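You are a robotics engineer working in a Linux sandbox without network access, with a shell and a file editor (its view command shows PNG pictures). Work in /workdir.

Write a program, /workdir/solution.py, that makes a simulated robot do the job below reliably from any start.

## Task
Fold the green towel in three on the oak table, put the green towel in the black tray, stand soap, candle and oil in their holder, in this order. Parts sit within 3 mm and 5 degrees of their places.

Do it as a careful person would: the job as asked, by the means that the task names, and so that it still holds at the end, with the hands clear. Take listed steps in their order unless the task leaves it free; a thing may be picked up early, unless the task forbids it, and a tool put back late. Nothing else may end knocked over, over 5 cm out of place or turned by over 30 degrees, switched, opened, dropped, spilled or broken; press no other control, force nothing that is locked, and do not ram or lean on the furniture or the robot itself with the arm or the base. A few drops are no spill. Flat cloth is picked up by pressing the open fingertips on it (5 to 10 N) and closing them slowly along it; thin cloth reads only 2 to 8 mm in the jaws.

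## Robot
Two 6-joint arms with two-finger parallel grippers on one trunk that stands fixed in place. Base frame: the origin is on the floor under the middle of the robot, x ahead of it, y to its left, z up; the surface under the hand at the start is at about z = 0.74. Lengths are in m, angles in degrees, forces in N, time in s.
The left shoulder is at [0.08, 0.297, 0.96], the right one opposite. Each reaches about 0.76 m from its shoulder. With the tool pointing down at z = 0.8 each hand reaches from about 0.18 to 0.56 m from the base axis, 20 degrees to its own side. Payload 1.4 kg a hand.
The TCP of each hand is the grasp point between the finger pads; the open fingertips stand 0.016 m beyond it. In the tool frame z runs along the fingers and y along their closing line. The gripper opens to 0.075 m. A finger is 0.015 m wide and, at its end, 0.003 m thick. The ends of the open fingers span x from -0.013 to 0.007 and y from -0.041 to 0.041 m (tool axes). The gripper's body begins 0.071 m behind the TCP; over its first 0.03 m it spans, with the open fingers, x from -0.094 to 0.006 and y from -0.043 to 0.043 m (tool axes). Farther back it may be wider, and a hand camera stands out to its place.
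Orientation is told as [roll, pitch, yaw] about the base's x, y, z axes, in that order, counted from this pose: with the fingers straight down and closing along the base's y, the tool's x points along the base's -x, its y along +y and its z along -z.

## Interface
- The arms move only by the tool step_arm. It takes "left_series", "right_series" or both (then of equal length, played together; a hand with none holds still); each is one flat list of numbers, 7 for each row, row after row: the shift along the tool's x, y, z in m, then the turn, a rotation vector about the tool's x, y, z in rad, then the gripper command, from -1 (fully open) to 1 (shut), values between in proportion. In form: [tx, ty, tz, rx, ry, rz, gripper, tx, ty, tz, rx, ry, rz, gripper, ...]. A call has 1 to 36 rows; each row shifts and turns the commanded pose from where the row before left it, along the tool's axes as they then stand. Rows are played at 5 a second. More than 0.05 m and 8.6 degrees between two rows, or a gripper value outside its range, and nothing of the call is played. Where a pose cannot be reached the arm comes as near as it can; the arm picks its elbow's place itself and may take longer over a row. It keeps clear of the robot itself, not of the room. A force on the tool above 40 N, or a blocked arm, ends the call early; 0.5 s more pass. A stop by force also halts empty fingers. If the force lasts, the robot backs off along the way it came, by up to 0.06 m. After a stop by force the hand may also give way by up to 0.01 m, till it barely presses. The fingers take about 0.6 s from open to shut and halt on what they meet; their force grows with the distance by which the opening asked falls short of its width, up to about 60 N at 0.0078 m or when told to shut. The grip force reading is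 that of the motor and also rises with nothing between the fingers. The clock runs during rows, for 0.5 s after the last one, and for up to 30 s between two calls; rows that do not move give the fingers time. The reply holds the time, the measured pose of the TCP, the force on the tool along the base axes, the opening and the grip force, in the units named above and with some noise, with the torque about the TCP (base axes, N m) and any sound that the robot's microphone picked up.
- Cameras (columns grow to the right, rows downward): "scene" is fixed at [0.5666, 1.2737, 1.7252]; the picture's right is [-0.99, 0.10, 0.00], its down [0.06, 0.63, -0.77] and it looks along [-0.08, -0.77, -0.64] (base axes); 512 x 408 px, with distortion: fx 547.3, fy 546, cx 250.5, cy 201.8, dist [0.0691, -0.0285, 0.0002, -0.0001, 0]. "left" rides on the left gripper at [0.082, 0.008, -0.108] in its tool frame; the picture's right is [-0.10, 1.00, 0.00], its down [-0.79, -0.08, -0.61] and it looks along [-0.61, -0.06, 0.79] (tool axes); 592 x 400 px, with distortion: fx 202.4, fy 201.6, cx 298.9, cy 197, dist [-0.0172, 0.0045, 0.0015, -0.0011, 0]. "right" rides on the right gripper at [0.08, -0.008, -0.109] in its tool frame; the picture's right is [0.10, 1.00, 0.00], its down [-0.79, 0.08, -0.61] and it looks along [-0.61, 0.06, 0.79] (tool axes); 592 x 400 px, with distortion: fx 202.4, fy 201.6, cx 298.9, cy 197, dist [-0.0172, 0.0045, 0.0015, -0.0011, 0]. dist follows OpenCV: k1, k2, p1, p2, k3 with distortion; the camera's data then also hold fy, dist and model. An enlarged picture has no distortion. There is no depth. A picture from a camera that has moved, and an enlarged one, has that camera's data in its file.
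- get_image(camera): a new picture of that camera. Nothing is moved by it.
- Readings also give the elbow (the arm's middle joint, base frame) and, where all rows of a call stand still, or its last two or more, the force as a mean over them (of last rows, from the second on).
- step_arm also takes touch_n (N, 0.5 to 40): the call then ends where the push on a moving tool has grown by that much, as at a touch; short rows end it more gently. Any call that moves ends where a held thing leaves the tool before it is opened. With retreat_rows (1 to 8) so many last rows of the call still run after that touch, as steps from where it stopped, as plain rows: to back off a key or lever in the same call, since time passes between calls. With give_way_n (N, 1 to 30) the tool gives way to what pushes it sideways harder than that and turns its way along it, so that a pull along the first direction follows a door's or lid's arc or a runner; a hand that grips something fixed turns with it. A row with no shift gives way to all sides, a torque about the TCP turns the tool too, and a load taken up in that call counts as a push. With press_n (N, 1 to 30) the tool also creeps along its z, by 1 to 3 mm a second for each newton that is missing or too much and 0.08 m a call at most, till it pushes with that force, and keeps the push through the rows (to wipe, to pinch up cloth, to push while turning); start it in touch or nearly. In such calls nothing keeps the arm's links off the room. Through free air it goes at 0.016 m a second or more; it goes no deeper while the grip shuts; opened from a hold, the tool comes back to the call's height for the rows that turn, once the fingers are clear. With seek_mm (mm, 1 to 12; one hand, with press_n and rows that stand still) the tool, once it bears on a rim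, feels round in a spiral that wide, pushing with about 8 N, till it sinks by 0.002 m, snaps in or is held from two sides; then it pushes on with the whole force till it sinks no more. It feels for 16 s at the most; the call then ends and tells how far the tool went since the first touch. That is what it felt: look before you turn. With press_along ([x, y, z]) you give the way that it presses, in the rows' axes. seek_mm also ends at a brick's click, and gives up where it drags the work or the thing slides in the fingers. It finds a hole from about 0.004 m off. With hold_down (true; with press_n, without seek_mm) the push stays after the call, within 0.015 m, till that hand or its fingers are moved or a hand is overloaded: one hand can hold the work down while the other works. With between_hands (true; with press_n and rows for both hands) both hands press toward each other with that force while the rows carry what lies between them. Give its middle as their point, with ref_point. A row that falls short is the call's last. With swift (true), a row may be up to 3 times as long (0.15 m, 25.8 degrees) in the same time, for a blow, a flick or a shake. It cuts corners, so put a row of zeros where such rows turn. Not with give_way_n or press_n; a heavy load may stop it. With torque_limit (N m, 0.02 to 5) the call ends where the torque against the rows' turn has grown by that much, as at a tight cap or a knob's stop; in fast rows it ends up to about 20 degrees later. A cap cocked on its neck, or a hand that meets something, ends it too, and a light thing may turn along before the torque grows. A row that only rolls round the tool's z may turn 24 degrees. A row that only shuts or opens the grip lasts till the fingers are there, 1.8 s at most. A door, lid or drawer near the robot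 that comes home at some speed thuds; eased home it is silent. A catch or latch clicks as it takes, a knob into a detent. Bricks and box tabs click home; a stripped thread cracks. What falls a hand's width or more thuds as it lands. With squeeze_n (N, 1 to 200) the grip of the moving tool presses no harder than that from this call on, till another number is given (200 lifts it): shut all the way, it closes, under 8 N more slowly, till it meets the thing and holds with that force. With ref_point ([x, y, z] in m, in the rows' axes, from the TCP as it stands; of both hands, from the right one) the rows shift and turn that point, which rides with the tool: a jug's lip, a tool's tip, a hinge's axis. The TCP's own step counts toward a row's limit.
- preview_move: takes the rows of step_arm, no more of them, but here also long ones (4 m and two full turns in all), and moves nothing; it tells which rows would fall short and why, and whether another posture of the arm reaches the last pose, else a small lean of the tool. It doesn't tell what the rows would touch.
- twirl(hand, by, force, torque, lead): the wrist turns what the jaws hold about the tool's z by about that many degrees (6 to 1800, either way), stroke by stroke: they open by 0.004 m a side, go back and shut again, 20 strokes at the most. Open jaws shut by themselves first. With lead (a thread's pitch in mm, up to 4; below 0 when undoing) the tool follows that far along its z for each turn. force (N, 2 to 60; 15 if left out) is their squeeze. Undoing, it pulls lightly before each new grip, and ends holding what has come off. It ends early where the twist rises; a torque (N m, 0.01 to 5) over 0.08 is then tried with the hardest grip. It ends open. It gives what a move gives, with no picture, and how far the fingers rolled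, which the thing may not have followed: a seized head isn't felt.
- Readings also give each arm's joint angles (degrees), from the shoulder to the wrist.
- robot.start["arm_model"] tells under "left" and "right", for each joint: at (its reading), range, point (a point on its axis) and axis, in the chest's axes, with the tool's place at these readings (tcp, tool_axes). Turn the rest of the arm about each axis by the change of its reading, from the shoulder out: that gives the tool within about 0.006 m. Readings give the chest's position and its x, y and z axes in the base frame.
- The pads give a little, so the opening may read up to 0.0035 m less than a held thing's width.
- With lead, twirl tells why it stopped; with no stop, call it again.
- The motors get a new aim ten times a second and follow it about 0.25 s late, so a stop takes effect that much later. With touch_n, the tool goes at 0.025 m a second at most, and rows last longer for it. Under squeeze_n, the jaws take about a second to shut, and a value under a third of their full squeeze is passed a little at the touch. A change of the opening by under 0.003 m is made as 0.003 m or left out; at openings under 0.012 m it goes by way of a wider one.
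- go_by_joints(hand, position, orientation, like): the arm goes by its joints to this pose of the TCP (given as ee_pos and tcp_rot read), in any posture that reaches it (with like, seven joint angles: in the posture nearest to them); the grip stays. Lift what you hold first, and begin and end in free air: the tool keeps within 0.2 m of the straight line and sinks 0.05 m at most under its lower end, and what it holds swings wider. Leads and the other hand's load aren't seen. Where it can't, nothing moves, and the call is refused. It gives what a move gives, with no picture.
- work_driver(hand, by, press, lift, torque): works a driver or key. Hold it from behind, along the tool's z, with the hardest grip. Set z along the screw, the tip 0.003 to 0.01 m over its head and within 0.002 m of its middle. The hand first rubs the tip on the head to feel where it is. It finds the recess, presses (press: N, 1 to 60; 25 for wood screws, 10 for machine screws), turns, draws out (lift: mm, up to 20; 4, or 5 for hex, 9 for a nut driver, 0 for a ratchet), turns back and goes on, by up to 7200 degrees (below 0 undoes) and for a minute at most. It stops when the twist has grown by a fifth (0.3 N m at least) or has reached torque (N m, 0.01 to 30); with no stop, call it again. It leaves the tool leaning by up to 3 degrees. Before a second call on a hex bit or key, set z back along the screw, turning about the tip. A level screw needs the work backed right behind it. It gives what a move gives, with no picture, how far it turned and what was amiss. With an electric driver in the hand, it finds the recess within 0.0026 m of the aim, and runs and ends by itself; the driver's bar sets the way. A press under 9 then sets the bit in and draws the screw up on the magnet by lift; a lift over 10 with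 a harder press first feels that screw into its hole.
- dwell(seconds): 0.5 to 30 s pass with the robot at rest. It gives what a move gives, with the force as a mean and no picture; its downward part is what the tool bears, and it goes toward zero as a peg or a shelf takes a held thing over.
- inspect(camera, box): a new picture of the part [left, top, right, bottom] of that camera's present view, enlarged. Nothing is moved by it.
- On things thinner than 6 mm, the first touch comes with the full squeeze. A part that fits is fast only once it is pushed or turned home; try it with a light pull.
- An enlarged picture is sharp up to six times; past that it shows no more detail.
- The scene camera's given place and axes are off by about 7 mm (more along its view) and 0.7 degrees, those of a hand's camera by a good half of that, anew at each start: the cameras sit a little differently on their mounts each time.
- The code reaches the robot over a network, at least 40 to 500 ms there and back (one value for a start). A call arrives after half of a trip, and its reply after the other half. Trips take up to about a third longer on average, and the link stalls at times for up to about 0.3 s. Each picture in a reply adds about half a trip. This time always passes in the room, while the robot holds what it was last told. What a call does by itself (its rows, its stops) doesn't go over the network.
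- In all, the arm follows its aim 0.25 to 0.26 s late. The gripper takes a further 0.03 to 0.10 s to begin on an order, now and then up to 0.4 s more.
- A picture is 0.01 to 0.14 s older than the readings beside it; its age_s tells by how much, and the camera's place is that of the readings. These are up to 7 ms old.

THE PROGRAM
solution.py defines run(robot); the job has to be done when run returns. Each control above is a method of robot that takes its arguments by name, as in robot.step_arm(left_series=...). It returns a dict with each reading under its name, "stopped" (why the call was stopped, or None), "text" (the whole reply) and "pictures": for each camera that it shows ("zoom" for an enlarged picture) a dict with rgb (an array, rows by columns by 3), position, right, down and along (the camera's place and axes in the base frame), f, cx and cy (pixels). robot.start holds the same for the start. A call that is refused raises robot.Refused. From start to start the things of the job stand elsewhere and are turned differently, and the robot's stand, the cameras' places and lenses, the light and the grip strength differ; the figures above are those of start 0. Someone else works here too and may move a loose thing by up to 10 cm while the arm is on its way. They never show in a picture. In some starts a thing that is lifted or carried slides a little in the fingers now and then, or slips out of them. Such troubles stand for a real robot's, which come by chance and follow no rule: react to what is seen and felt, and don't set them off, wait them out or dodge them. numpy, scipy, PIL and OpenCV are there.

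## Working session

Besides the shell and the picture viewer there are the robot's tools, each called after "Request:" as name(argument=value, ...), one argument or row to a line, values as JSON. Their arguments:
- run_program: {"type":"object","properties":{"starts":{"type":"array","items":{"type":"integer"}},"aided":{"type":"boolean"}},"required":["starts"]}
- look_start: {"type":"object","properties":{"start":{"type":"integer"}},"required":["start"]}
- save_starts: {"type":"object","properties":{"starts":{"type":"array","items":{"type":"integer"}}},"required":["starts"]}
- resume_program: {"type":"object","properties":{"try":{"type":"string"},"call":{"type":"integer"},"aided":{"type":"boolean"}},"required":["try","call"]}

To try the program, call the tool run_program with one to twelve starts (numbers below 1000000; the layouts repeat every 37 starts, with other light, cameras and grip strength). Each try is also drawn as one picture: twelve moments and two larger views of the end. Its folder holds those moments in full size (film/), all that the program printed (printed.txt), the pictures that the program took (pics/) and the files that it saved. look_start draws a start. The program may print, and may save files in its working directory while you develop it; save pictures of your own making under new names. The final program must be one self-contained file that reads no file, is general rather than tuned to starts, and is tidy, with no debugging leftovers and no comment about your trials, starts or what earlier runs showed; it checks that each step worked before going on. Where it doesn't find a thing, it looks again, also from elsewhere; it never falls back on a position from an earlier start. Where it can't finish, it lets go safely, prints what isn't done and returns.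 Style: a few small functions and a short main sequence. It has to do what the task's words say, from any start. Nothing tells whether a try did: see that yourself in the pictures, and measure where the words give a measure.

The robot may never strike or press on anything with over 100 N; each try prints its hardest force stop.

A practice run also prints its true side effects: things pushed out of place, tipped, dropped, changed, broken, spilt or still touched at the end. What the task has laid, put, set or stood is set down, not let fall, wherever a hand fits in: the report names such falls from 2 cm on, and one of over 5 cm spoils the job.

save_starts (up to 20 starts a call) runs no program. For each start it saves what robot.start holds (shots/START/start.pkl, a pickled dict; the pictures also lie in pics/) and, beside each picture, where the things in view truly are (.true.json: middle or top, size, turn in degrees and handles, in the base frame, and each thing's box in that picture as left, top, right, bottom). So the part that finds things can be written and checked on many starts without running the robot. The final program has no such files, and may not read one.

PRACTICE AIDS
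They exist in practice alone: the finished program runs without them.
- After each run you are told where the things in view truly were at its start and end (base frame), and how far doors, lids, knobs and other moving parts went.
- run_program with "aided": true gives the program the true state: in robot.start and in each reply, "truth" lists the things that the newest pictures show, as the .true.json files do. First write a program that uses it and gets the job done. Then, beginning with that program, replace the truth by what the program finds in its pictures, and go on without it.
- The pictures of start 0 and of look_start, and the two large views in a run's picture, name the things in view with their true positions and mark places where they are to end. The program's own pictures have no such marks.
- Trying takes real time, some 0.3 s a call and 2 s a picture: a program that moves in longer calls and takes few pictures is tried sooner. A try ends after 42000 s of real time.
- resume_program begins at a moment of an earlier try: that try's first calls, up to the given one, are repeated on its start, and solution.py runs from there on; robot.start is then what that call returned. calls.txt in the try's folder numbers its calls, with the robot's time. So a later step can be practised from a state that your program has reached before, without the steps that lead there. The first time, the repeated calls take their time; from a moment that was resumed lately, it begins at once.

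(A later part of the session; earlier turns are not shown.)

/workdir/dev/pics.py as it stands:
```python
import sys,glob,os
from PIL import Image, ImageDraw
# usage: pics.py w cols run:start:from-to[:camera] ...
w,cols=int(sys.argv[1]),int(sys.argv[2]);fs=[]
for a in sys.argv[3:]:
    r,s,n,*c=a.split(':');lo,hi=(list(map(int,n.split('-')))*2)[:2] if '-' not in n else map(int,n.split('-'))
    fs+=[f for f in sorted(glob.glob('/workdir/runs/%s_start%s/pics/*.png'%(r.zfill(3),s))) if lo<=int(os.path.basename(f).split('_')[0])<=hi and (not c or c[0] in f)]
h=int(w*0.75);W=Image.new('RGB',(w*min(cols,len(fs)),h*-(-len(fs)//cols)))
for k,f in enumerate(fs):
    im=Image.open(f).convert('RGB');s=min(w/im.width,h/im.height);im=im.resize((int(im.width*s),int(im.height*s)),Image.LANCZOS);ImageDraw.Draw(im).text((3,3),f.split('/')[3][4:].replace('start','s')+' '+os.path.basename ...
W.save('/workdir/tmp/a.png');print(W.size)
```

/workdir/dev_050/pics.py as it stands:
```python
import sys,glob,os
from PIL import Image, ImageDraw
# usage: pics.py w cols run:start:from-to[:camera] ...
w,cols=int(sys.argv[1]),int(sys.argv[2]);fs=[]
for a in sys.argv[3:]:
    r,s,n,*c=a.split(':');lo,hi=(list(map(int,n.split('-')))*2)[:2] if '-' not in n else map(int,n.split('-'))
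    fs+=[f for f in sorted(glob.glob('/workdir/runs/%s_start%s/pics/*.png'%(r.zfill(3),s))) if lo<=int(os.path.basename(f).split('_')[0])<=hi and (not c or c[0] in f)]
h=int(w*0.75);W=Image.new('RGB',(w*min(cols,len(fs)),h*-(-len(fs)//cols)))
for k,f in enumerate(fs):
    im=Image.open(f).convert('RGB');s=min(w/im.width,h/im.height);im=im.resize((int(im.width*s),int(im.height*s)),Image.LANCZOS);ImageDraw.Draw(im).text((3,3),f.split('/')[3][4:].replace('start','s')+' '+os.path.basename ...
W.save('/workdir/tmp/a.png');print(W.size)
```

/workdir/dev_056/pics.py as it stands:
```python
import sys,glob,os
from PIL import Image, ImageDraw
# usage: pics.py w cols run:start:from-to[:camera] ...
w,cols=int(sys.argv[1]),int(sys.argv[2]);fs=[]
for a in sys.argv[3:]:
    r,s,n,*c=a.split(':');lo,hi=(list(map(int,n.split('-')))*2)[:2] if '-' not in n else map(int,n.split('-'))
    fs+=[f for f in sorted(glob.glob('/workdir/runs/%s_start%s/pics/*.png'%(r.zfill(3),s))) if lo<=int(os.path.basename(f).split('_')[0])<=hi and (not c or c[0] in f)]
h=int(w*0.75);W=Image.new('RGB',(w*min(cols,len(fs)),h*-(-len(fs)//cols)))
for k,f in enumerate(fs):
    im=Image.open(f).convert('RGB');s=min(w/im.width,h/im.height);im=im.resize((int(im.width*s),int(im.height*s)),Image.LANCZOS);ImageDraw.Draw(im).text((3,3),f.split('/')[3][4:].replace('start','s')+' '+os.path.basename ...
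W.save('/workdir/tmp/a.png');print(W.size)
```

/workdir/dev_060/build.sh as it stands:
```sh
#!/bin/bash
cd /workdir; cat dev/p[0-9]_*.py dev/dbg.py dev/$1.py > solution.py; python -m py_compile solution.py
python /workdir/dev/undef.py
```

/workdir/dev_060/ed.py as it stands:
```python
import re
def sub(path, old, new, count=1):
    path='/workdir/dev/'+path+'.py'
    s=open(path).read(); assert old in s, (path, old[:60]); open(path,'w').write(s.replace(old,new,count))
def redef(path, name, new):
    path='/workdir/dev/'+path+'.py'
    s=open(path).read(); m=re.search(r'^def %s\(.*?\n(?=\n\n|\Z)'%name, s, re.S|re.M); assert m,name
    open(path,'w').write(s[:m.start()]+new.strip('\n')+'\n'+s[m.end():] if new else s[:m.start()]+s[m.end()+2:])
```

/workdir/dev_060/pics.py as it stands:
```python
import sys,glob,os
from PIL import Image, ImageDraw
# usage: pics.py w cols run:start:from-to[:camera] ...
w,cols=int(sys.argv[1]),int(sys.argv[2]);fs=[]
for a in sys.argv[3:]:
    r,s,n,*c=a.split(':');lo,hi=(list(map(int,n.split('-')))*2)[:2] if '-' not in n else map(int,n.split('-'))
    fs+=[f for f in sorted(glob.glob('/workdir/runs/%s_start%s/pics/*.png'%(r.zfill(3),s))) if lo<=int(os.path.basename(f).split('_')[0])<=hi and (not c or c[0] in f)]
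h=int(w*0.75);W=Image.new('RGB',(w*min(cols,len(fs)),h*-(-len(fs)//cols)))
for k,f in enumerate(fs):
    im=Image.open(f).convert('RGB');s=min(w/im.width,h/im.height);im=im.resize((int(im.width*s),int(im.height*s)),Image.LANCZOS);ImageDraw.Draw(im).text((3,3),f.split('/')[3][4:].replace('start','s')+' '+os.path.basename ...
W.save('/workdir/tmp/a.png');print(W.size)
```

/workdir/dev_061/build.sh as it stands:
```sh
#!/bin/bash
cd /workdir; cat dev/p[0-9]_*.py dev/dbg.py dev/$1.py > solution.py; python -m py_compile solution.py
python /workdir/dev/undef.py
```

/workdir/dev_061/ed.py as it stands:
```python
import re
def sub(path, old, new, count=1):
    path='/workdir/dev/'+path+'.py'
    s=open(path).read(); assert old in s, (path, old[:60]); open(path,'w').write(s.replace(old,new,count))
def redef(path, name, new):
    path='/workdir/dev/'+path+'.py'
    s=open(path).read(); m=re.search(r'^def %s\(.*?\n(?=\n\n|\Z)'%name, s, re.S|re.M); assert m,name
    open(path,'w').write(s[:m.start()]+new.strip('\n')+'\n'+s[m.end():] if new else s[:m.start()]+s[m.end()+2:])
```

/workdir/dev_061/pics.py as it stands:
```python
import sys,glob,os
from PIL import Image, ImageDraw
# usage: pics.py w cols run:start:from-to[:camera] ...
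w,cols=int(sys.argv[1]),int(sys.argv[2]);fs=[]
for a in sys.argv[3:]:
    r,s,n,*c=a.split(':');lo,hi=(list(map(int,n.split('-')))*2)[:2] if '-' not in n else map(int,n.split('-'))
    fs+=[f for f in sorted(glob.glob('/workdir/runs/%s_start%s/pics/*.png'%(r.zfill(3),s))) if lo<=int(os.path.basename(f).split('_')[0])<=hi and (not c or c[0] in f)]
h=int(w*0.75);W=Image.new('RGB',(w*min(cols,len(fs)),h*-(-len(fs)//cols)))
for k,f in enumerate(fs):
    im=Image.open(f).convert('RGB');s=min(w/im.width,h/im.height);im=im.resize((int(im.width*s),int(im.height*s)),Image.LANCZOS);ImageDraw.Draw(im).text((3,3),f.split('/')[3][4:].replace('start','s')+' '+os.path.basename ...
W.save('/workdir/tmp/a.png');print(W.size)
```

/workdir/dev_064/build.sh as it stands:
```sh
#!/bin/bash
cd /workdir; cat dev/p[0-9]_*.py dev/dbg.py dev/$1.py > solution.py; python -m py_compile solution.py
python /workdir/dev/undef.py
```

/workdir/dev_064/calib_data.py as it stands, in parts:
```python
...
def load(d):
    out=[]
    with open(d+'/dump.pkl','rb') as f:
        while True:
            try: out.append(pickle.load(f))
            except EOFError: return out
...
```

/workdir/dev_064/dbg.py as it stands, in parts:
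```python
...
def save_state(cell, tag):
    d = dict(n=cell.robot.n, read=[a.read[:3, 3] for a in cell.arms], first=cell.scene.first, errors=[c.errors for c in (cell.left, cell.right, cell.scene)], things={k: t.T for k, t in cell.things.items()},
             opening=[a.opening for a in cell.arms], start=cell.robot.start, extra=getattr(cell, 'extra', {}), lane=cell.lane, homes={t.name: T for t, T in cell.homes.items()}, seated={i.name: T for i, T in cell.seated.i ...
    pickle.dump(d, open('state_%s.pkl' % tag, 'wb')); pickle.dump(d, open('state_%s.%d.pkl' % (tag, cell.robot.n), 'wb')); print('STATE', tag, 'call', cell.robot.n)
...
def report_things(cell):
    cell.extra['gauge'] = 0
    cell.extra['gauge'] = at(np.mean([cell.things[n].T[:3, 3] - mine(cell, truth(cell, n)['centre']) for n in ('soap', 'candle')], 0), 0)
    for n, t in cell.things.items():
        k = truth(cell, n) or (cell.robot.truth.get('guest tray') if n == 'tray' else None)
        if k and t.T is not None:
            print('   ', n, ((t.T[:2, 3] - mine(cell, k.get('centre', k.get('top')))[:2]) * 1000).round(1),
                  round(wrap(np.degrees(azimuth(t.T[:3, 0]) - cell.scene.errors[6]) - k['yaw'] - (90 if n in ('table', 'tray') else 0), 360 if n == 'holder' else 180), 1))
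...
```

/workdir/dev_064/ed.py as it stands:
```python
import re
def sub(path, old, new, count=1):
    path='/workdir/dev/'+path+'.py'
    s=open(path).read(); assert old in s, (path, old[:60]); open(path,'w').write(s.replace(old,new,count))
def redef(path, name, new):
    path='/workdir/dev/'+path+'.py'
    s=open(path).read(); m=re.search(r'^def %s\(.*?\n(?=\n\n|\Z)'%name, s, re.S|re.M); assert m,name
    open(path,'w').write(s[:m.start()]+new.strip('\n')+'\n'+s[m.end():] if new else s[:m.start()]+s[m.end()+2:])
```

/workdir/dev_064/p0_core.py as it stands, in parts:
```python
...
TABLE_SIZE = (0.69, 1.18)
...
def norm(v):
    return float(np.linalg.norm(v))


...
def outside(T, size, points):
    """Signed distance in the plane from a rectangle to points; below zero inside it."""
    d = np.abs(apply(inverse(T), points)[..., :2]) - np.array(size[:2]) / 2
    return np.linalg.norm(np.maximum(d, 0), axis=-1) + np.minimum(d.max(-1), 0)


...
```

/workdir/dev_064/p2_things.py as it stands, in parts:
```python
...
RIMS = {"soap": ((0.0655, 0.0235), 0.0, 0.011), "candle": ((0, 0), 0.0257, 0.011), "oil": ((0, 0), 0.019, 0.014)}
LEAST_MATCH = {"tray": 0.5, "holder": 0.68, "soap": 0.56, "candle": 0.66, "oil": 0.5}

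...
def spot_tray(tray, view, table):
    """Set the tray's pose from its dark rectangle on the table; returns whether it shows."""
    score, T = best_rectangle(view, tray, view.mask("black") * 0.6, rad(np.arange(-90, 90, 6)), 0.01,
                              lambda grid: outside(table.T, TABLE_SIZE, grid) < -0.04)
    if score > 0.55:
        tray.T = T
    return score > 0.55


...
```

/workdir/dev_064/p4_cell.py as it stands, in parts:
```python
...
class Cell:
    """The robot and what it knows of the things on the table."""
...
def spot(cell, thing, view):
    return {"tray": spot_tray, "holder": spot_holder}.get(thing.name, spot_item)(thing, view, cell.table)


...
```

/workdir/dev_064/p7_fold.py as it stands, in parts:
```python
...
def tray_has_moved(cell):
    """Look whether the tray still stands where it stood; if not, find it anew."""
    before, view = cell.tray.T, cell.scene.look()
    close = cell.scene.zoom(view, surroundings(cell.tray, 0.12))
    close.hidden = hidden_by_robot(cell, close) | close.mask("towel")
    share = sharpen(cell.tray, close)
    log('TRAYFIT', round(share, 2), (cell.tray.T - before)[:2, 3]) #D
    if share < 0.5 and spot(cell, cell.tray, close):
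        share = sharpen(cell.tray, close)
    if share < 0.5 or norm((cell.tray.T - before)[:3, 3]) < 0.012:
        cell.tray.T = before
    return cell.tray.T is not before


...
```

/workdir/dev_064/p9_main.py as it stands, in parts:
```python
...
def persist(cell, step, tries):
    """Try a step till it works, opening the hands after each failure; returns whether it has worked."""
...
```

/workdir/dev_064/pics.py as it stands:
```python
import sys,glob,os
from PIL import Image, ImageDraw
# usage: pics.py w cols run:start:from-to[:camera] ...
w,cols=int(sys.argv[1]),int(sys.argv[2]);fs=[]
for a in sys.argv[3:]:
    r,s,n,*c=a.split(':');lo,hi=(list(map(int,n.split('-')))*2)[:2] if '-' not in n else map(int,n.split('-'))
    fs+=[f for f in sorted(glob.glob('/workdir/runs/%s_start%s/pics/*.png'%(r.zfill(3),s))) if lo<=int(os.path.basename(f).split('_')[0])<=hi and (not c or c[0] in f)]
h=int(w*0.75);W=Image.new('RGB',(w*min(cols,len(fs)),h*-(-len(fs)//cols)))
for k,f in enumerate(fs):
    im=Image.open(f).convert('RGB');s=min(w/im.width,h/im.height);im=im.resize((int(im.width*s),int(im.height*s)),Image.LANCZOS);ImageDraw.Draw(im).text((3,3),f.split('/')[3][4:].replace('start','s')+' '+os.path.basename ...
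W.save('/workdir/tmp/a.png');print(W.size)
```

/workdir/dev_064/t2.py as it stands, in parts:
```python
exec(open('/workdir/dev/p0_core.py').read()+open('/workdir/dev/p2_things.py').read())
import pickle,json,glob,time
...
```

```bash
cd /workdir; cat > dev/x26.py <<'EOF'
def experiment(robot):
    cell = Cell(robot); cell.extra = {}
    persist(cell, get_bearings, TRIES); report_things(cell); save_state(cell, 'cal')
TRIES = 1
EOF
dev/build.sh x26; sed -n 112,172p dev/p4_cell.py | cut -c1-220; python - <<'EOF'
import pickle,glob,numpy as np
o=[]
for f in glob.glob('/workdir/shots/*/start.pkl'):
    p=pickle.load(open(f,'rb'))['pictures']['scene']; o.append((round(p['position'][0],2),round(p['position'][1],2),round(p['position'][2],2),int(f.split('/')[3])))
o.sort(); print(len(o)); print(o[:40])
EOF
```

```text
        park(arm.other)
        yield (look_down(arm, point),) * 2


def find(cell, thing, overview, roughly):
    """Look for a thing with the scene camera, then with the hands' cameras; returns a close view that it matches well enough."""
    before, large = thing.T, thing is cell.tray
    for part, whole in chain(scene_views(cell, overview), hand_views(cell, (cell.table if before is None else thing).middle)):
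        part.hidden = hidden_by_robot(cell, part)
        if spot(cell, thing, part):
            close = whole.source.zoom(whole, surroundings(thing, 0.04))
            close.hidden = hidden_by_robot(cell, close)
            share = sharpen(thing, close)
            shown = sample(~close.hidden, close.pixels(thing.skin)).mean()
            log('find', thing.name, whole.source.name, round(share, 2), round(shown, 2)); dump(cell, 'find', close, thing) #D
            if (roughly or share >= LEAST_MATCH[thing.name]) and shown > (0.45 if large else 0.8):
                park(*cell.arms)
                return close
        thing.T = before
    raise Failed(f"the {thing.name} is not to be seen")


def survey(cell, things, roughly=False):
    """Find some things, with the arms out of the way; returns a view of each."""
    park(*cell.arms)
    overview = cell.scene.look()
    return {thing: find(cell, thing, overview, roughly) for thing in things}


def survey_all(cell):
    """Find the table and all things on it; returns a view of each."""
    park(*cell.arms)
    view = cell.scene.look()
    view.hidden = hidden_by_robot(cell, view)
    cell.table.T = best_rectangle(view, cell.table, view.mask("wood") * 0.5, rad(np.arange(-60, 61, 2)), 0.012)[1]
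    refine(cell.table, [view], (0.03, 0.015, 0.008))
    cell.left.wall = cell.right.wall = cell.table.T @ pose([TABLE_SIZE[0] / 2, 0, 0])
    return {cell.table: view, **survey(cell, [cell.tray, cell.holder] + cell.items)}


def tour(cell, arm):
    """Views of the things from many poses of one hand."""
    views = []
    for T in tour_poses(arm, cell.things):
        travel({arm: T}, rest=1)
        views.append(arm.look())
    park(arm)
    return views


def get_bearings(cell, again):
    """Find all things, and calibrate the arms and cameras on them while none of them moves."""
    for camera in (*cell.arms, cell.scene) if again else ():
        camera.errors, cell.holder.T = 0 * camera.errors, None
    misfit = calibrate(survey_all(cell), [tour(cell, arm) for arm in cell.arms], cell.things)
    places = {thing: thing.middle for thing in [cell.tray, cell.holder] + cell.items[:2]}
    survey_all(cell)
    log("misfit", misfit, [round(1000 * norm(thing.middle - place)) for thing, place in places.items()]) #D
    if misfit > 1 or any(norm(thing.middle - place) > 0.012 for thing, place in places.items()):
        raise Failed("the cameras' views do not agree")
160
[(np.float64(-0.57), np.float64(0.32), np.float64(1.57), 2022), (np.float64(-0.54), np.float64(0.74), np.float64(1.71), 5319), (np.float64(-0.48), np.float64(0.48), np.float64(1.61), 209), (np.float64(-0.43), np.float64(0.56), np.float64(1.51), 204), (np.float64(-0.23), np.float64(0.53), np.float64(1.64), 65), (np.float64(-0.05), np.float64(-1.24), np.float64(1.55), 740005), (np.float64(0.0), np.float64(-1.13), np.float64(1.51), 41), (np.float64(0.01), np.float64(-1.19), np.float64(1.62), 55), (np.float64(0.03), np.float64(-1.16), np.float64(1.57), 2), (np.float64(0.16), np.float64(-1.2), np.float64(1.51), 300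), (np.float64(0.16), np.float64(-1.03), np.float64(1.52), 740010), (np.float64(0.2), np.float64(-1.09), np.float64(1.82), 5314), (np.float64(0.21), np.float64(0.9), np.float64(1.57), 3), (np.float64(0.22), np.float64(1.05), np.float64(1.71), 5320), (np.float64(0.27), np.float64(-1.3), np.float64(1.6), 301), (np.float64(0.31), np.float64(0.99), np.float64(1.49), 200), (np.float64(0.34), np.float64(1.19), np.float64(1.53), 740029), (np.float64(0.34), np.float64(1.38), np.float64(1.84), 23), (np.float64(0.35), np.float64(0.66), np.float64(1.84), 9), (np.float64(0.36), np.float64(0.46), np.float64(1.91), 740018), (np.float64(0.36), np.float64(1.22), np.float64(2.04), 66), (np.float64(0.37), np.float64(0.58), np.float64(1.83), 740027), (np.float64(0.38), np.float64(-1.18), np.float64(1.76), 42), (np.float64(0.38), np.float64(0.44), np.float64(1.9), 208), (np.float64(0.39), np.float64(-0.73), np.float64(1.83), 5327), (np.float64(0.44), np.float64(0.91), np.float64(2.18), 740019), (np.float64(0.45), np.float64(0.98), np.float64(2.08), 26), (np.float64(0.46), np.float64(-0.91), np.float64(1.81), 54), (np.float64(0.46), np.float64(0.75), np.float64(1.8), 740003), (np.float64(0.47), np.float64(0.89), np.float64(1.65), 6), (np.float64(0.48), np.float64(-1.14), np.float64(1.47), 11), (np.float64(0.48), np.float64(0.47), np.float64(1.76), 51), (np.float64(0.48), np.float64(0.85), np.float64(2.07), 101), (np.float64(0.48), np.float64(1.03), np.float64(2.12), 24), (np.float64(0.48), np.float64(1.08), np.float64(1.88), 33), (np.float64(0.49), np.float64(0.56), np.float64(1.85), 4), (np.float64(0.5), np.float64(0.85), np.float64(1.82), 61), (np.float64(0.5), np.float64(0.86), np.float64(1.89), 5312), (np.float64(0.5), np.float64(1.2), np.float64(1.51), 29), (np.float64(0.5), np.float64(1.35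), np.float64(1.69), 36)]
```

Request:
run_program(
  starts=[2022],
  aided=true,
)

```text
start 2022: the program ran to its end; ended at 172 s after 112 calls; force stops 0; side effects: none; picture: runs/066_start2022/film.png
truly, at the start (base frame, m): green towel middle [0.46, 0.047, 0.766], its own corners [[0.345, 0.109, 0.748], [0.44, 0.112, 0.743], [0.586, -0.03, 0.743], [0.456, 0.113, 0.747]], 20% lying open; oak table top [0.485, 0.07, 0.74], turned 90.0 degrees; guest tray top [0.352, -0.344, 0.745], turned -95.0 degrees; stone holder middle [0.45, 0.545, 0.755], turned 66.0 degrees; guest soap middle [0.367, 0.377, 0.77], turned -162.0 degrees; votive candle middle [0.289, 0.521, 0.767], turned 123.0 degrees; bath oil middle [0.2, 0.476, 0.782], turned 176.0 degrees
truly, at the end (base frame, m): green towel middle [0.46, 0.047, 0.766], its own corners [[0.345, 0.109, 0.748], [0.44, 0.112, 0.743], [0.586, -0.03, 0.743], [0.456, 0.113, 0.747]], 20% lying open; guest tray top [0.352, -0.344, 0.745], turned -95.0 degrees; stone holder middle [0.45, 0.545, 0.755], turned 66.0 degrees; guest soap middle [0.367, 0.377, 0.77], turned -162.0 degrees; votive candle middle [0.289, 0.521, 0.767], turned 123.0 degrees; bath oil middle [0.2, 0.476, 0.782], turned 176.0 degrees
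```

```bash
cd /workdir; cp solution_064.py solution.py; grep -v "^  #" runs/066_start2022/log.txt | cut -c1-160; grep -n "pickle.dump(dict(tag=tag, name" dev/dbg.py; ls runs/066_start2022/pics | grep png | head -30 | tr '\n' ' '; python dev/pics.py 330 5 66:2022:2-30
```

```text
find tray scene 1.0 0.26
find tray scene 1.0 0.26
find tray scene 0.15 0.54
find tray left 0.96 1.0
find holder scene 0.93 0.46
find holder scene 0.93 0.46
find holder scene 0.93 0.46
find holder scene 0.31 1.0
find holder left 0.86 0.96
find soap scene 0.85 1.0
find candle scene 0.93 1.0
find oil scene 0.82 1.0
find tray scene 0.92 0.28
find tray scene 0.54 0.25
find tray scene 0.92 0.28
find tray scene 0.6 0.59
find holder scene 0.92 0.45
find holder scene 0.92 0.45
find holder scene 0.92 0.45
find holder left 0.87 1.0
find soap scene 0.84 1.0
find candle scene 0.93 1.0
find oil scene 0.83 0.98
misfit 0.5178736782635434 [426, 0, 2, 1]
Trouble: the cameras' views do not agree
FAILED the cameras' views do not agree ['get_bearings']
STATE fail call 112
    table [ 1.1 -7.1] 1.1
    tray [418.9 -85. ] -28.5
    holder [0.5 0.2] -0.4
    soap [-0.5 -0.2] -0.6
    candle [0.5 0.2] 57.6
    oil [ 0.2 -0.1] -68.4
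STATE cal call 112
131:        pickle.dump(dict(tag=tag, name=thing.name, jpg=cv2.imencode('.jpg', img8(view), [1, 97, cv2.IMWRITE_JPEG_SAMPLING_FACTOR, cv2.IMWRITE_JPEG_SAMPLING_FACTOR_444])[1], T=view.T, f=view.f, c=view.c, hidden=np.packbits(view.hidden), hand=getattr(view, 'hand', None), things={k: t.T for k, t in cell.things.items()}, true=true_pose(cell, thing), raw=truth(cell, thing.name)), f)
000_left.png 000_right.png 000_scene.png 002_scene.png 003_scene.png 004_zoom.png 005_zoom.png 006_zoom.png 007_zoom.png 008_zoom.png 009_zoom.png 010_zoom.png 011_zoom.png 012_zoom.png 015_left.png 016_zoom.png 019_zoom.png 020_zoom.png 021_zoom.png 023_zoom.png 024_zoom.png 025_zoom.png 026_zoom.png 028_zoom.png 029_zoom.png 030_zoom.png 033_left.png 036_left.png 039_left.png 041_left.png (1650, 1235)
```

View /workdir/tmp/a.png

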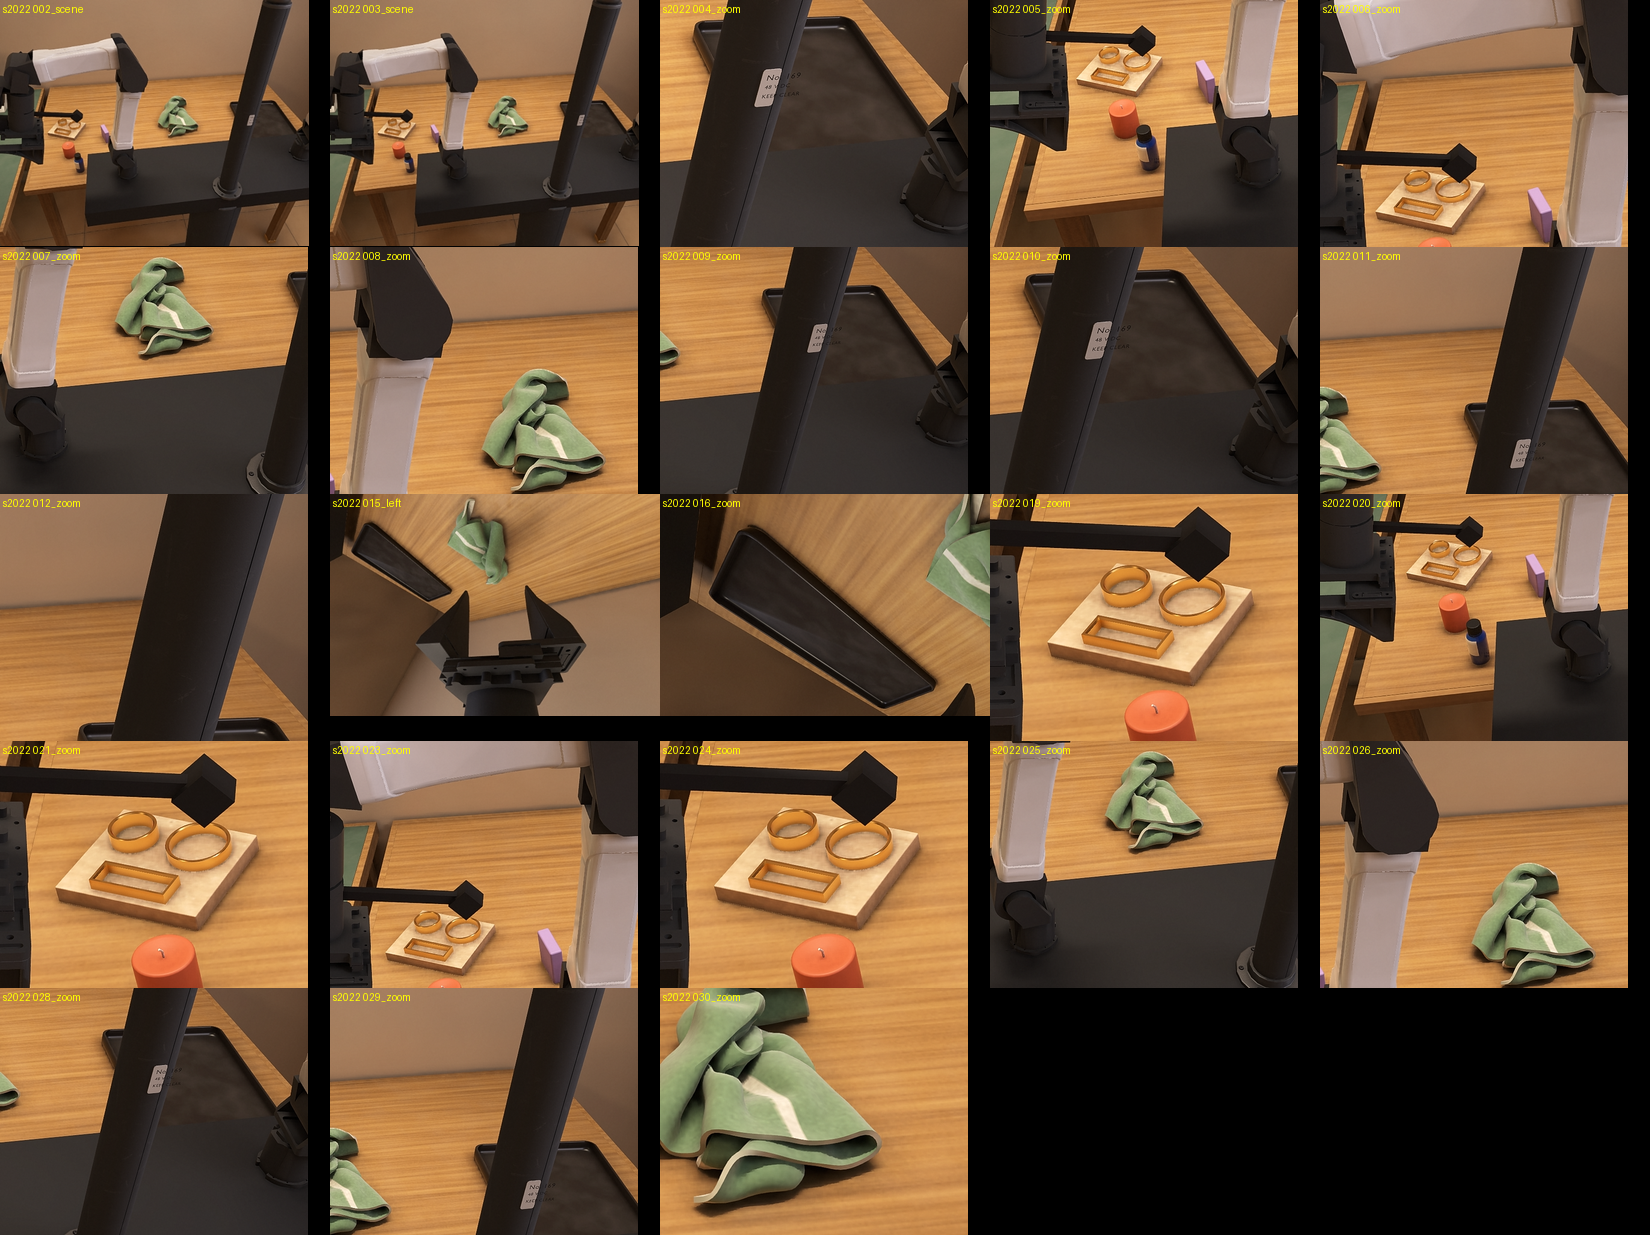

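```bash
cd /workdir; for n in tray holder soap candle oil; do echo -n "$n: "; grep -h "^find $n" runs/0[56]*/log.txt | awk '{printf "%.1f\n", int($4*10)/10}' | sort | uniq -c | tr '\n' ';' | tr -s ' '; echo; done; grep "^find tray" runs/0[456]*/log.txt | awk '$4<0.8' | cut -c6-; grep -h "^TRAYFIT" runs/0[56]*/log.txt | awk '{print $2}' | sort | head -12 | tr '\n' ' '; python - <<'EOF'
import json,glob,numpy as np
seen={}
for f in glob.glob('/workdir/shots/*/pics/000_scene.true.json'):
    n=int(f.split('/')[3]); d=json.load(open(f)); d=d if isinstance(d,list) else d.get('things',d)
    t={x['name']:x for x in d}
    tr=t.get('black tray') or t.get('guest tray'); tb=t.get('oak table')
    if tr and tb:
        a=np.radians(tb['yaw']); p=np.array(tr.get('centre',tr.get('top')))[:2]-np.array(tb.get('centre',tb.get('top')))[:2]
        R=np.array([[np.cos(a),np.sin(a)],[-np.sin(a),np.cos(a)]]); b=np.radians(tr['yaw']); Q=np.array([[np.cos(b),-np.sin(b)],[np.sin(b),np.cos(b)]])
        cs=[R@(p+Q@[sx*.1145,sy*.18]) for sx in(1,-1) for sy in(1,-1)]
        seen[n%37]=(round(float(min(np.array([.59,.345])-abs(R@p))),3), round(float(min(min(np.array([.59,.345])-abs(c)) for c in cs)),3))
print(sorted(seen.values())[:8],len(seen))
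EOF
```

```text
tray:  2 0.1; 1 0.2; 1 0.3; 1 0.5; 6 0.6; 8 0.7; 28 0.8; 56 0.9; 56 1.0;
holder:  1 0.1; 2 0.2; 10 0.3; 21 0.4; 14 0.5; 2 0.6; 23 0.7; 306 0.8; 102 0.9;
soap:  2 0.1; 5 0.2; 13 0.3; 5 0.4; 1 0.5; 8 0.6; 18 0.7; 43 0.8; 60 0.9; 59 1.0;
candle:  2 0.0; 34 0.2; 23 0.3; 9 0.4; 2 0.5; 5 0.7; 12 0.8; 18 0.9; 237 1.0;
oil:  7 0.1; 47 0.2; 40 0.3; 18 0.4; 5 0.5; 52 0.6; 127 0.7; 121 0.8; 14 0.9;
043_start39/log.txt:find tray scene 0.72
043_start61/log.txt:find tray scene 0.75
043_start62/log.txt:find tray scene 0.71
049_start209/log.txt:find tray scene 0.44 0.47
049_start209/log.txt:find tray scene 0.42 0.17
049_start209/log.txt:find tray scene 0.19 0.45
049_start209/log.txt:find tray scene 0.49 0.49
049_start209/log.txt:find tray scene 0.28 0.14
049_start209/log.txt:find tray scene 0.69 0.44
049_start209/log.txt:find tray scene 0.21 0.12
049_start209/log.txt:find tray scene 0.31 0.37
050_start200/log.txt:find tray scene 0.65 1.0
050_start209/log.txt:find tray scene 0.37 0.61
050_start209/log.txt:find tray scene 0.2 0.11
050_start209/log.txt:find tray scene 0.14 0.33
050_start304/log.txt:find tray scene 0.67 0.8
051_start45/log.txt:find tray scene 0.67 0.75
051_start8/log.txt:find tray scene 0.74 0.97
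051_start8/log.txt:find tray scene 0.75 0.97
051_start8/log.txt:find tray scene 0.76 0.97
052_start156/log.txt:find tray scene 0.74 0.8
052_start82/log.txt:find tray scene 0.76 0.89
053_start8/log.txt:find tray scene 0.76 0.97
054_start8/log.txt:find tray scene 0.76 0.97
056_start415/log.txt:find tray scene 0.79 0.87
056_start416/log.txt:find tray scene 0.68 1.0
060_start66/log.txt:find tray scene 0.68 1.0
066_start2022/log.txt:find tray scene 0.15 0.54
066_start2022/log.txt:find tray scene 0.54 0.25
066_start2022/log.txt:find tray scene 0.6 0.59
0.41 0.73 0.75 0.76 0.78 0.78 0.8 0.81 0.83 0.84 0.85 0.85 [(0.149, 0.011), (0.157, 0.021), (0.159, 0.021), (0.169, 0.048), (0.176, 0.023), (0.193, 0.069), (0.197, 0.012), (0.211, 0.064)] 36
```

```bash
cd /workdir/dev; python - <<'EOF'
from ed import *
sub('p2_things', '"tray": 0.5, "holder"', '"tray": 0.64, "holder"')
sub('p2_things', 'lambda grid: outside(table.T, TABLE_SIZE, grid) < -0.04)', 'lambda grid: outside(table.T, TABLE_SIZE, grid) < -0.1)')
sub('p7_fold', 'if share < 0.5 and spot(', 'if share < LEAST_MATCH["tray"] and spot(')
sub('p7_fold', 'if share < 0.5 or norm(', 'if share < LEAST_MATCH["tray"] or norm(')
EOF
cd ..; for r in 57 58 59 60; do echo RUN $r; python dev/t52.py $r | cut -c1-190; done 2>&1 | tail -90; ls runs/064_start2014/pics/*zoom.png | wc -l;  ls runs/064_start2021/pics/*zoom.png | wc -l; ls runs/064_start2014/pics/ | grep png | tail -5
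```

```text
57 
    r:c2@21 l:c1@27 S435 F271 L55/52 r:x r:c3@38 S523 F270 r:c0@23 S236 S259 GOOD
    l:c1@40 NO CORNER OF THE TOWEL IS WITHIN REACH ['STEP', 'FOLD@spread_out/take_near_end
    r:c0@61 NO CORNER OF THE TOWEL IS WITHIN REACH ['STEP', 'FOLD@take_short_edge/draw_out
    l:c1@42 r:c0@25 swap15/24 S211 S234 NO CORNER OF THE TOWEL IS WITHIN REACH ['STEP', 'FOLD@spread_out/take_near_end
58 
    r:c2@14 l:c1@33 S432 F265 L55/52 r:c3@25 S506 F252 r:c0@29 S219 S257 GOOD
    l:c1@55 r:c3@68 swap17/25 S208 S219 l:c0@44 r:c2@95 swap11/35 S315 S316 l:c0@33 r:c2@34 swap24/32 S282 S281 l:c0@21 r:c2@45 swap21/37 S332 S329 SLIP@hang_and_lay/lead
    r:c3@57 l:c1@41 S466 F167 turned r:c0@28 S183 S181 l:c2@65 NO CORNER OF THE TOWEL IS WITHIN REACH ['STEP', 'FOLD@spread_out/take_near_end
    l:c2@74 r:c0@79 swap28/34 S294 S292 l:c3@33 r:c0@21 swap21/32 S273 S271 l:c3@31 r:c0@24 swap26/36 S298 S299 l:c2@39 r:c0@32 swap28/36 S332 S328 NOTFLAT
59 
    r:c2@44 NO CORNER OF THE TOWEL IS WITHIN REACH ['STEP', 'FOLD@take_short_edge/draw_out
    l:c3@47 NO CORNER OF THE TOWEL IS WITHIN REACH ['STEP', 'FOLD@spread_out/take_near_end
    r:c1@50 REACH@take_short_edge/draw_out
    l:c0@49 A HAND DID NOT GET WHERE IT WAS SENT ['STEP', 'FOLD_T@take_near_end/pinch_tip
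61 
    r:c2@44 l:c1@34 S419 F266 L55/52 r:c3@39 S529 F258 r:c0@31 S229 S256 GOOD
    l:c3@57 r:x r:x r:x NOPINCH@spread_out/take_near_end
    r:c2@35 l:x l:c0@44 S431 F217 r:c2@33 S213 S233 l:c0@64 r:c1@33 swap18/25 S201 S267 l:c3@34 r:c2@20 swap29/28 S249 S267 GOOD
    l:c3@43 r:x r:x r:c2@46 swap21/26 S209 SLIP@stretch/part
8 12 4 36
RUN 60
60 
    r:c2@43 l:x l:x l:x NOPINCH@take_short_edge/draw_out
    r:c1@37 l:c3@67 S491 again L55/47 r:c1@26 S472 again L55/47 r:c1@42 r:c1@35 S511 again NOCORNER
    r:c1@39 l:c2@33 S419 again L55/51 r:c1@19 S406 again L55/51 r:c0@36 S468 again NOCORNER
    r:c1@81 l:c2@79 S322 turned r:c3@36 S204 S224 NOTOPEN
    r:c3@51 NO CORNER OF THE TOWEL IS WITHIN REACH ['STEP', 'FOLD@take_short_edge/draw_out
62 
    r:c2@35 l:c0@39 S531 r:c1@30 S213 S257 GOOD
    r:c2@37 REACH@take_short_edge/draw_out
    r:c0@35 l:c2@36 S521 r:c3@21 S211 S240 NOTOPEN
    r:c3@40 l:c1@69 S471 again L55/46 r:c3@31 S524 again L55/46 r:x r:c3@33 S512 again NOCORNER
    r:c3@40 l:c1@59 S521 r:c0@31 S259 S276 swap29/29 S226 S242 GOOD
63 
    r:c2@40 l:c1@31 S422 r:c0@39 S233 S255 GOOD
    r:c0@100 l:c3@24 S340 r:c2@33 S216 S254 swap30/30 S228 S247 GOOD
    r:c1@59 l:c3@26 S435 turned r:c0@67 S360 S354 NOTOPEN
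    r:c1@49 l:c0@16 S536 r:x r:x r:x again L55/56 r:c2@15 S529 again L55/56 r:c2@45 S527 r:c1@32 S201 S272 NOTOPEN
    r:c1@18 l:c3@30 S476 r:c2@37 S225 S262 swap14/30 S228 S244 swap18/29 S230 S252 swap29/30 S230 S246 GOOD
64 
    r:c2@27 l:c1@31 S436 r:c0@33 S240 S262 GOOD
    r:c0@128 NO CORNER OF THE TOWEL IS WITHIN REACH ['STEP', 'FOLD@take_short_edge/draw_out
    r:c1@25 l:c2@14 S431 again L55/53 r:c0@33 S412 again L55/53 r:c1@34 S428 again NOCORNER
    r:x r:c0@34 l:c2@37 S527 r:c3@31 S227 S272 swap29/29 S231 S248 GOOD
    r:x r:c3@17 l:c1@47 S489 r:c0@29 S245 S282 swap29/30 S230 S246 GOOD
65 EXC
66 
    r:c2@18 l:c1@37 S439 r:c0@41 S201 S217 NOTFLAT
    r:c0@34 l:c2@88 S489 turned r:c3@25 S234 S268 NOTOPEN
    r:c3@43 l:c1@27 S495 r:c0@28 S218 S266 swap29/29 S226 S242 GOOD
    r:c1@79 l:c3@19 S495 r:c2@40 S210 S234 NOTOPEN
    r:c2@28 l:c1@48 S359 again L55/47 r:c3@46 S414 turned r:c0@63 S227 S217 swap15/27 S201 S261 swap17/21 S199 S208 swap32/32 S244 S268 GOOD
67 
    r:c2@30 l:c1@31 S435 r:c0@34 S239 S266 GOOD
    r:c3@41 NO CORNER OF THE TOWEL IS WITHIN REACH ['STEP', 'FOLD@take_short_edge/draw_out
    r:c0@37 l:c2@14 S533 r:c3@31 S228 S253 swap29/29 S231 S251 GOOD
    r:c0@16 l:c2@59 S289 r:c2@18 S223 S268 NOTOPEN
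    r:c2@15 l:c1@107 S254 r:c3@40 S244 S281 NOTOPEN
68 
    r:c2@36 l:c1@33 S421 r:c0@33 S235 S257 GOOD
    r:c3@39 A HAND DID NOT GET WHERE IT WAS SENT ['STEP', 'PUT_DO@park/travel
    r:c3@33 l:c1@85 again L55/40 r:x r:c3@43 S431 r:c0@30 S239 S269 NOTOPEN
    r:c0@67 l:c2@29 S486 r:c3@12 S214 S252 swap26/26 S205 S211 swap21/28 S222 S237 swap27/27 S214 S231 NOTFOLDED
    r:c0@19 r:c0@14 l:c2@40 S313 r:c3@31 S209 S252 swap29/29 S225 S241 GOOD
69 
    r:c2@49 l:c1@27 S415 r:c0@34 S241 S258 GOOD
    r:c3@49 l:c1@49 S287 r:c1@29 S246 S270 NOTOPEN
    r:c1@15 l:c2@17 S453 r:c3@1 S212 S248 swap29/29 S220 S235 GOOD
    r:c0@26 l:x l:x l:x NOPINCH@take_short_edge/draw_out
    r:c1@9 l:c3@34 S484 r:c2@26 S243 S276 swap15/18 S215 S235 swap29/28 S233 S250 GOOD
70 
    r:c2@13 l:c1@30 S429 r:c0@37 S243 S265 GOOD
    r:c0@22 l:c1@29 S321 r:c0@32 S215 S272 NOTOPEN
    r:c0@24 l:c1@146 S319 r:c3@45 S244 S279 NOTOPEN
    r:c3@61 l:c1@47 S446 r:c0@82 S262 S274 NOTOPEN
    r:c3@94 l:c2@19 S532 again L55/53 r:c0@34 S525 r:c3@34 S224 S251 swap29/29 S219 S237 GOOD
71 
    r:c2@78 l:c0@23 S427 again L55/48 r:c2@21 S509 again L55/47 r:c2@30 S529 again NOCORNER
    r:c2@18 l:c0@30 S530 r:c1@30 S214 S253 NOTOPEN
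    r:c1@26 l:c3@72 S375 again L55/45 r:c1@16 S461 again L55/46 r:c1@37 r:c1@36 r:c1@42 S441 again NOCORNER
    r:c1@23 l:c3@55 S458 again L55/44 r:c0@84 S413 again L55/44 r:c1@77 S399 again NOCORNER
    r:c1@103 l:x l:c3@36 S439 r:c3@36 S187 S195 NOTOPEN
72 
    r:c2@29 l:c1@28 S439 r:c0@34 S232 S258 GOOD
    r:c0@66 l:c3@11 S297 r:c2@34 S200 S244 swap15/28 S224 S248 swap29/29 S234 S251 NOTFOLDED
    r:c2@52 l:c0@37 S319 r:c0@58 S220 S276 NOTOPEN
    r:c2@37 l:c0@29 S534 r:c1@26 S235 S265 swap29/29 S230 S250 NOTFLAT
    r:x r:c1@87 l:c3@32 S463 r:c2@25 S228 S267 swap29/29 S230 S251 GOOD
8 11 13 44
97
95
987_left.png
991_scene.png
993_right.png
994_scene.png
995_zoom.png
```

```bash
cd /workdir; python dev/pics.py 200 9 64:2014:75-1400:zoom
```

```text
(1800, 1500)
```

View /workdir/tmp/a.png

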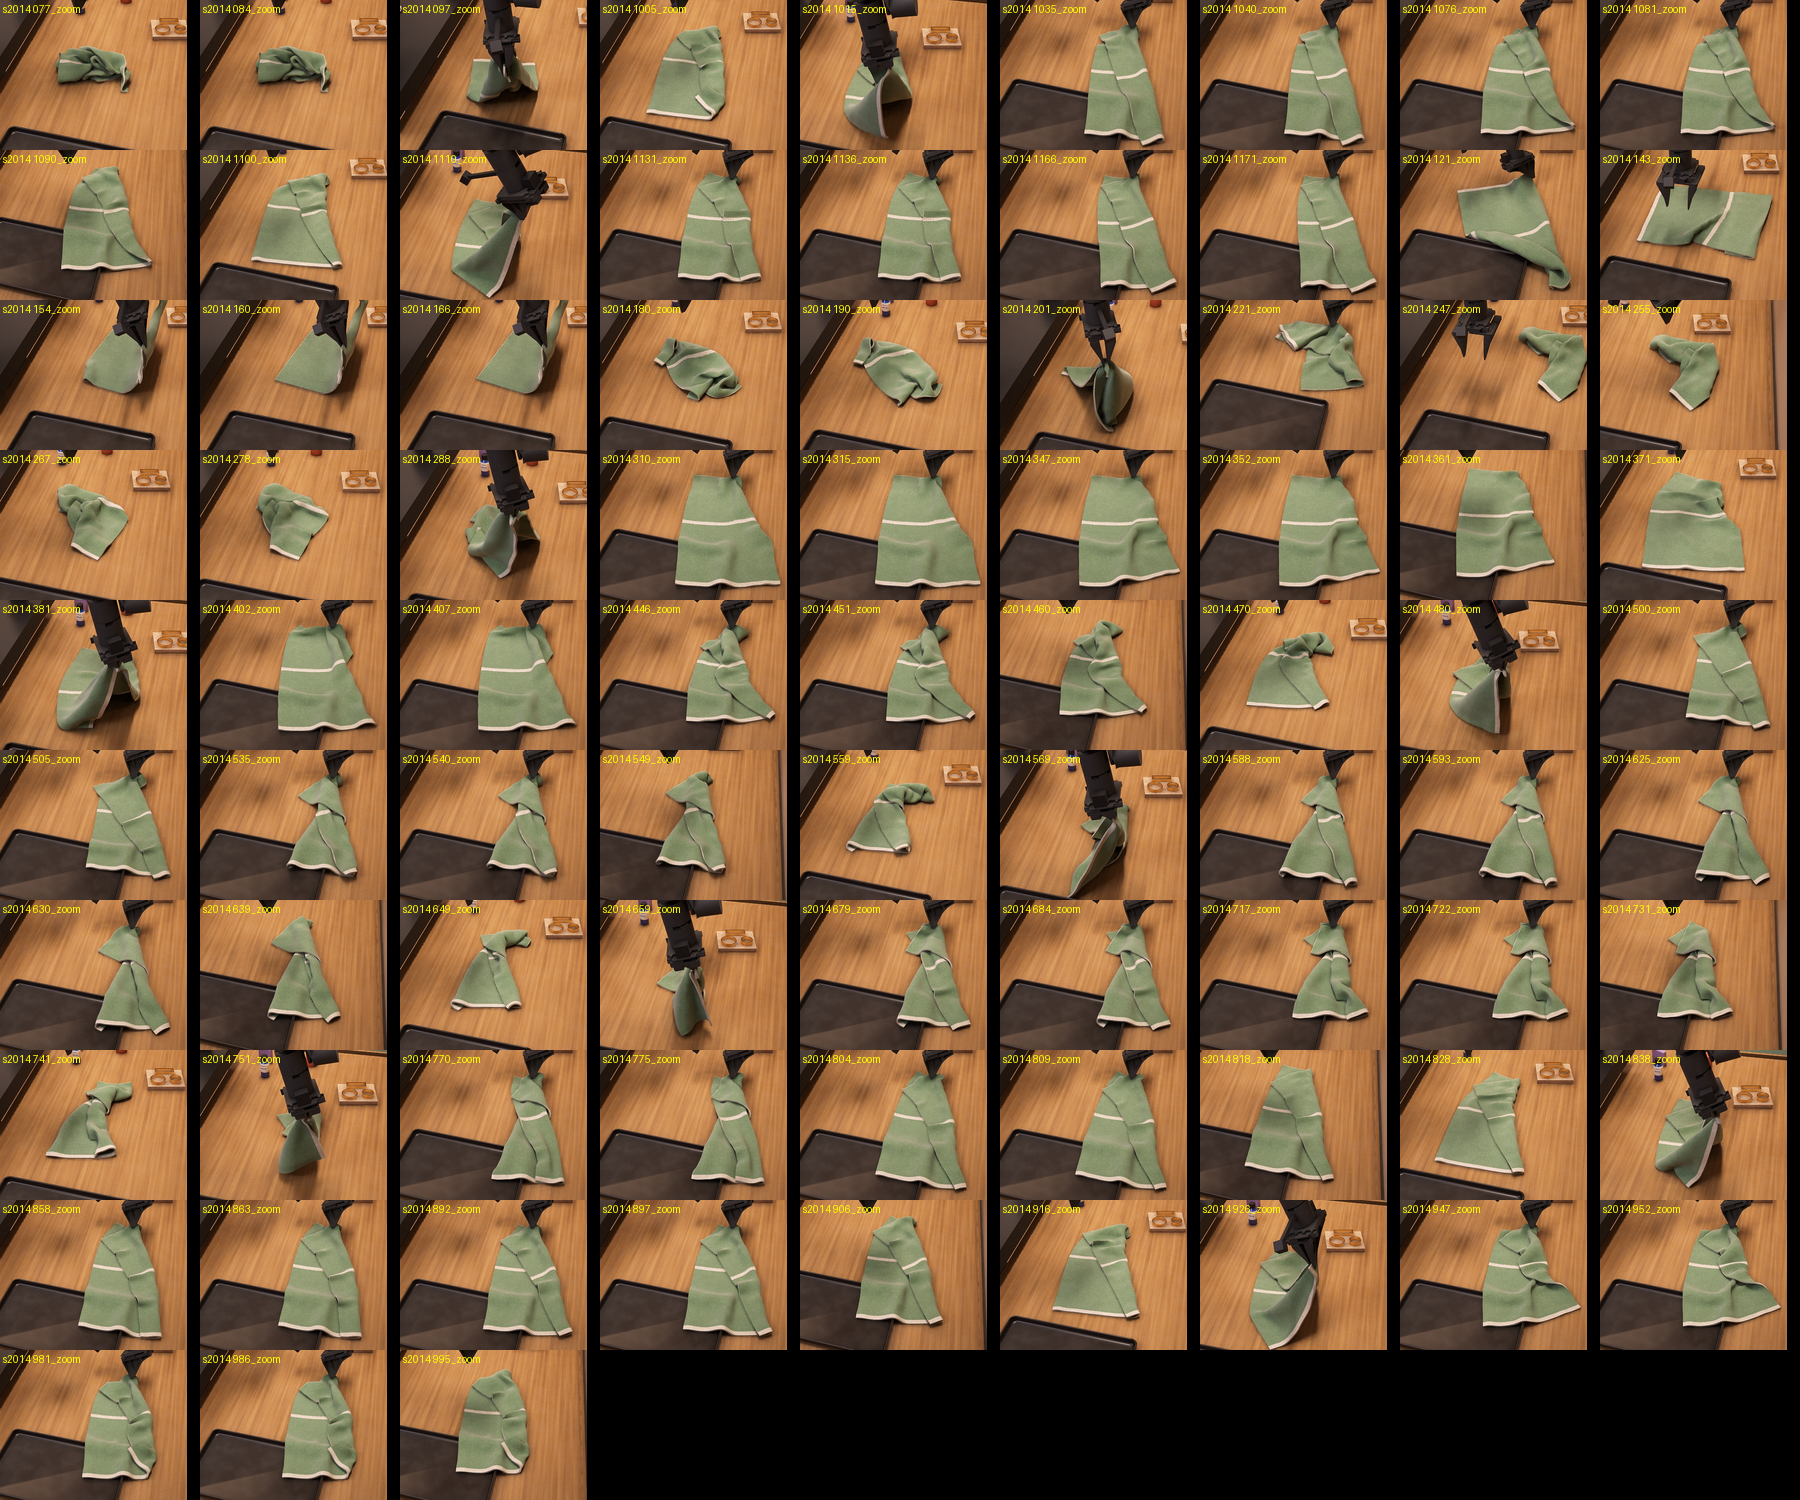

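```bash
cd /workdir; sed -i "s/for f in sorted(glob.glob('\/workdir\/runs\/%s_start%s\/pics\/\*.png'%(r.zfill(3),s)))/for f in sorted(glob.glob('\/workdir\/runs\/%s_start%s\/pics\/*.png'%(r.zfill(3),s)),key=lambda f:int(os.path.basename(f).split('_')[0]))/" dev/pics.py; python dev/pics.py 200 9 64:2021:110-1400:zoom
```

```text
(1800, 1350)
```

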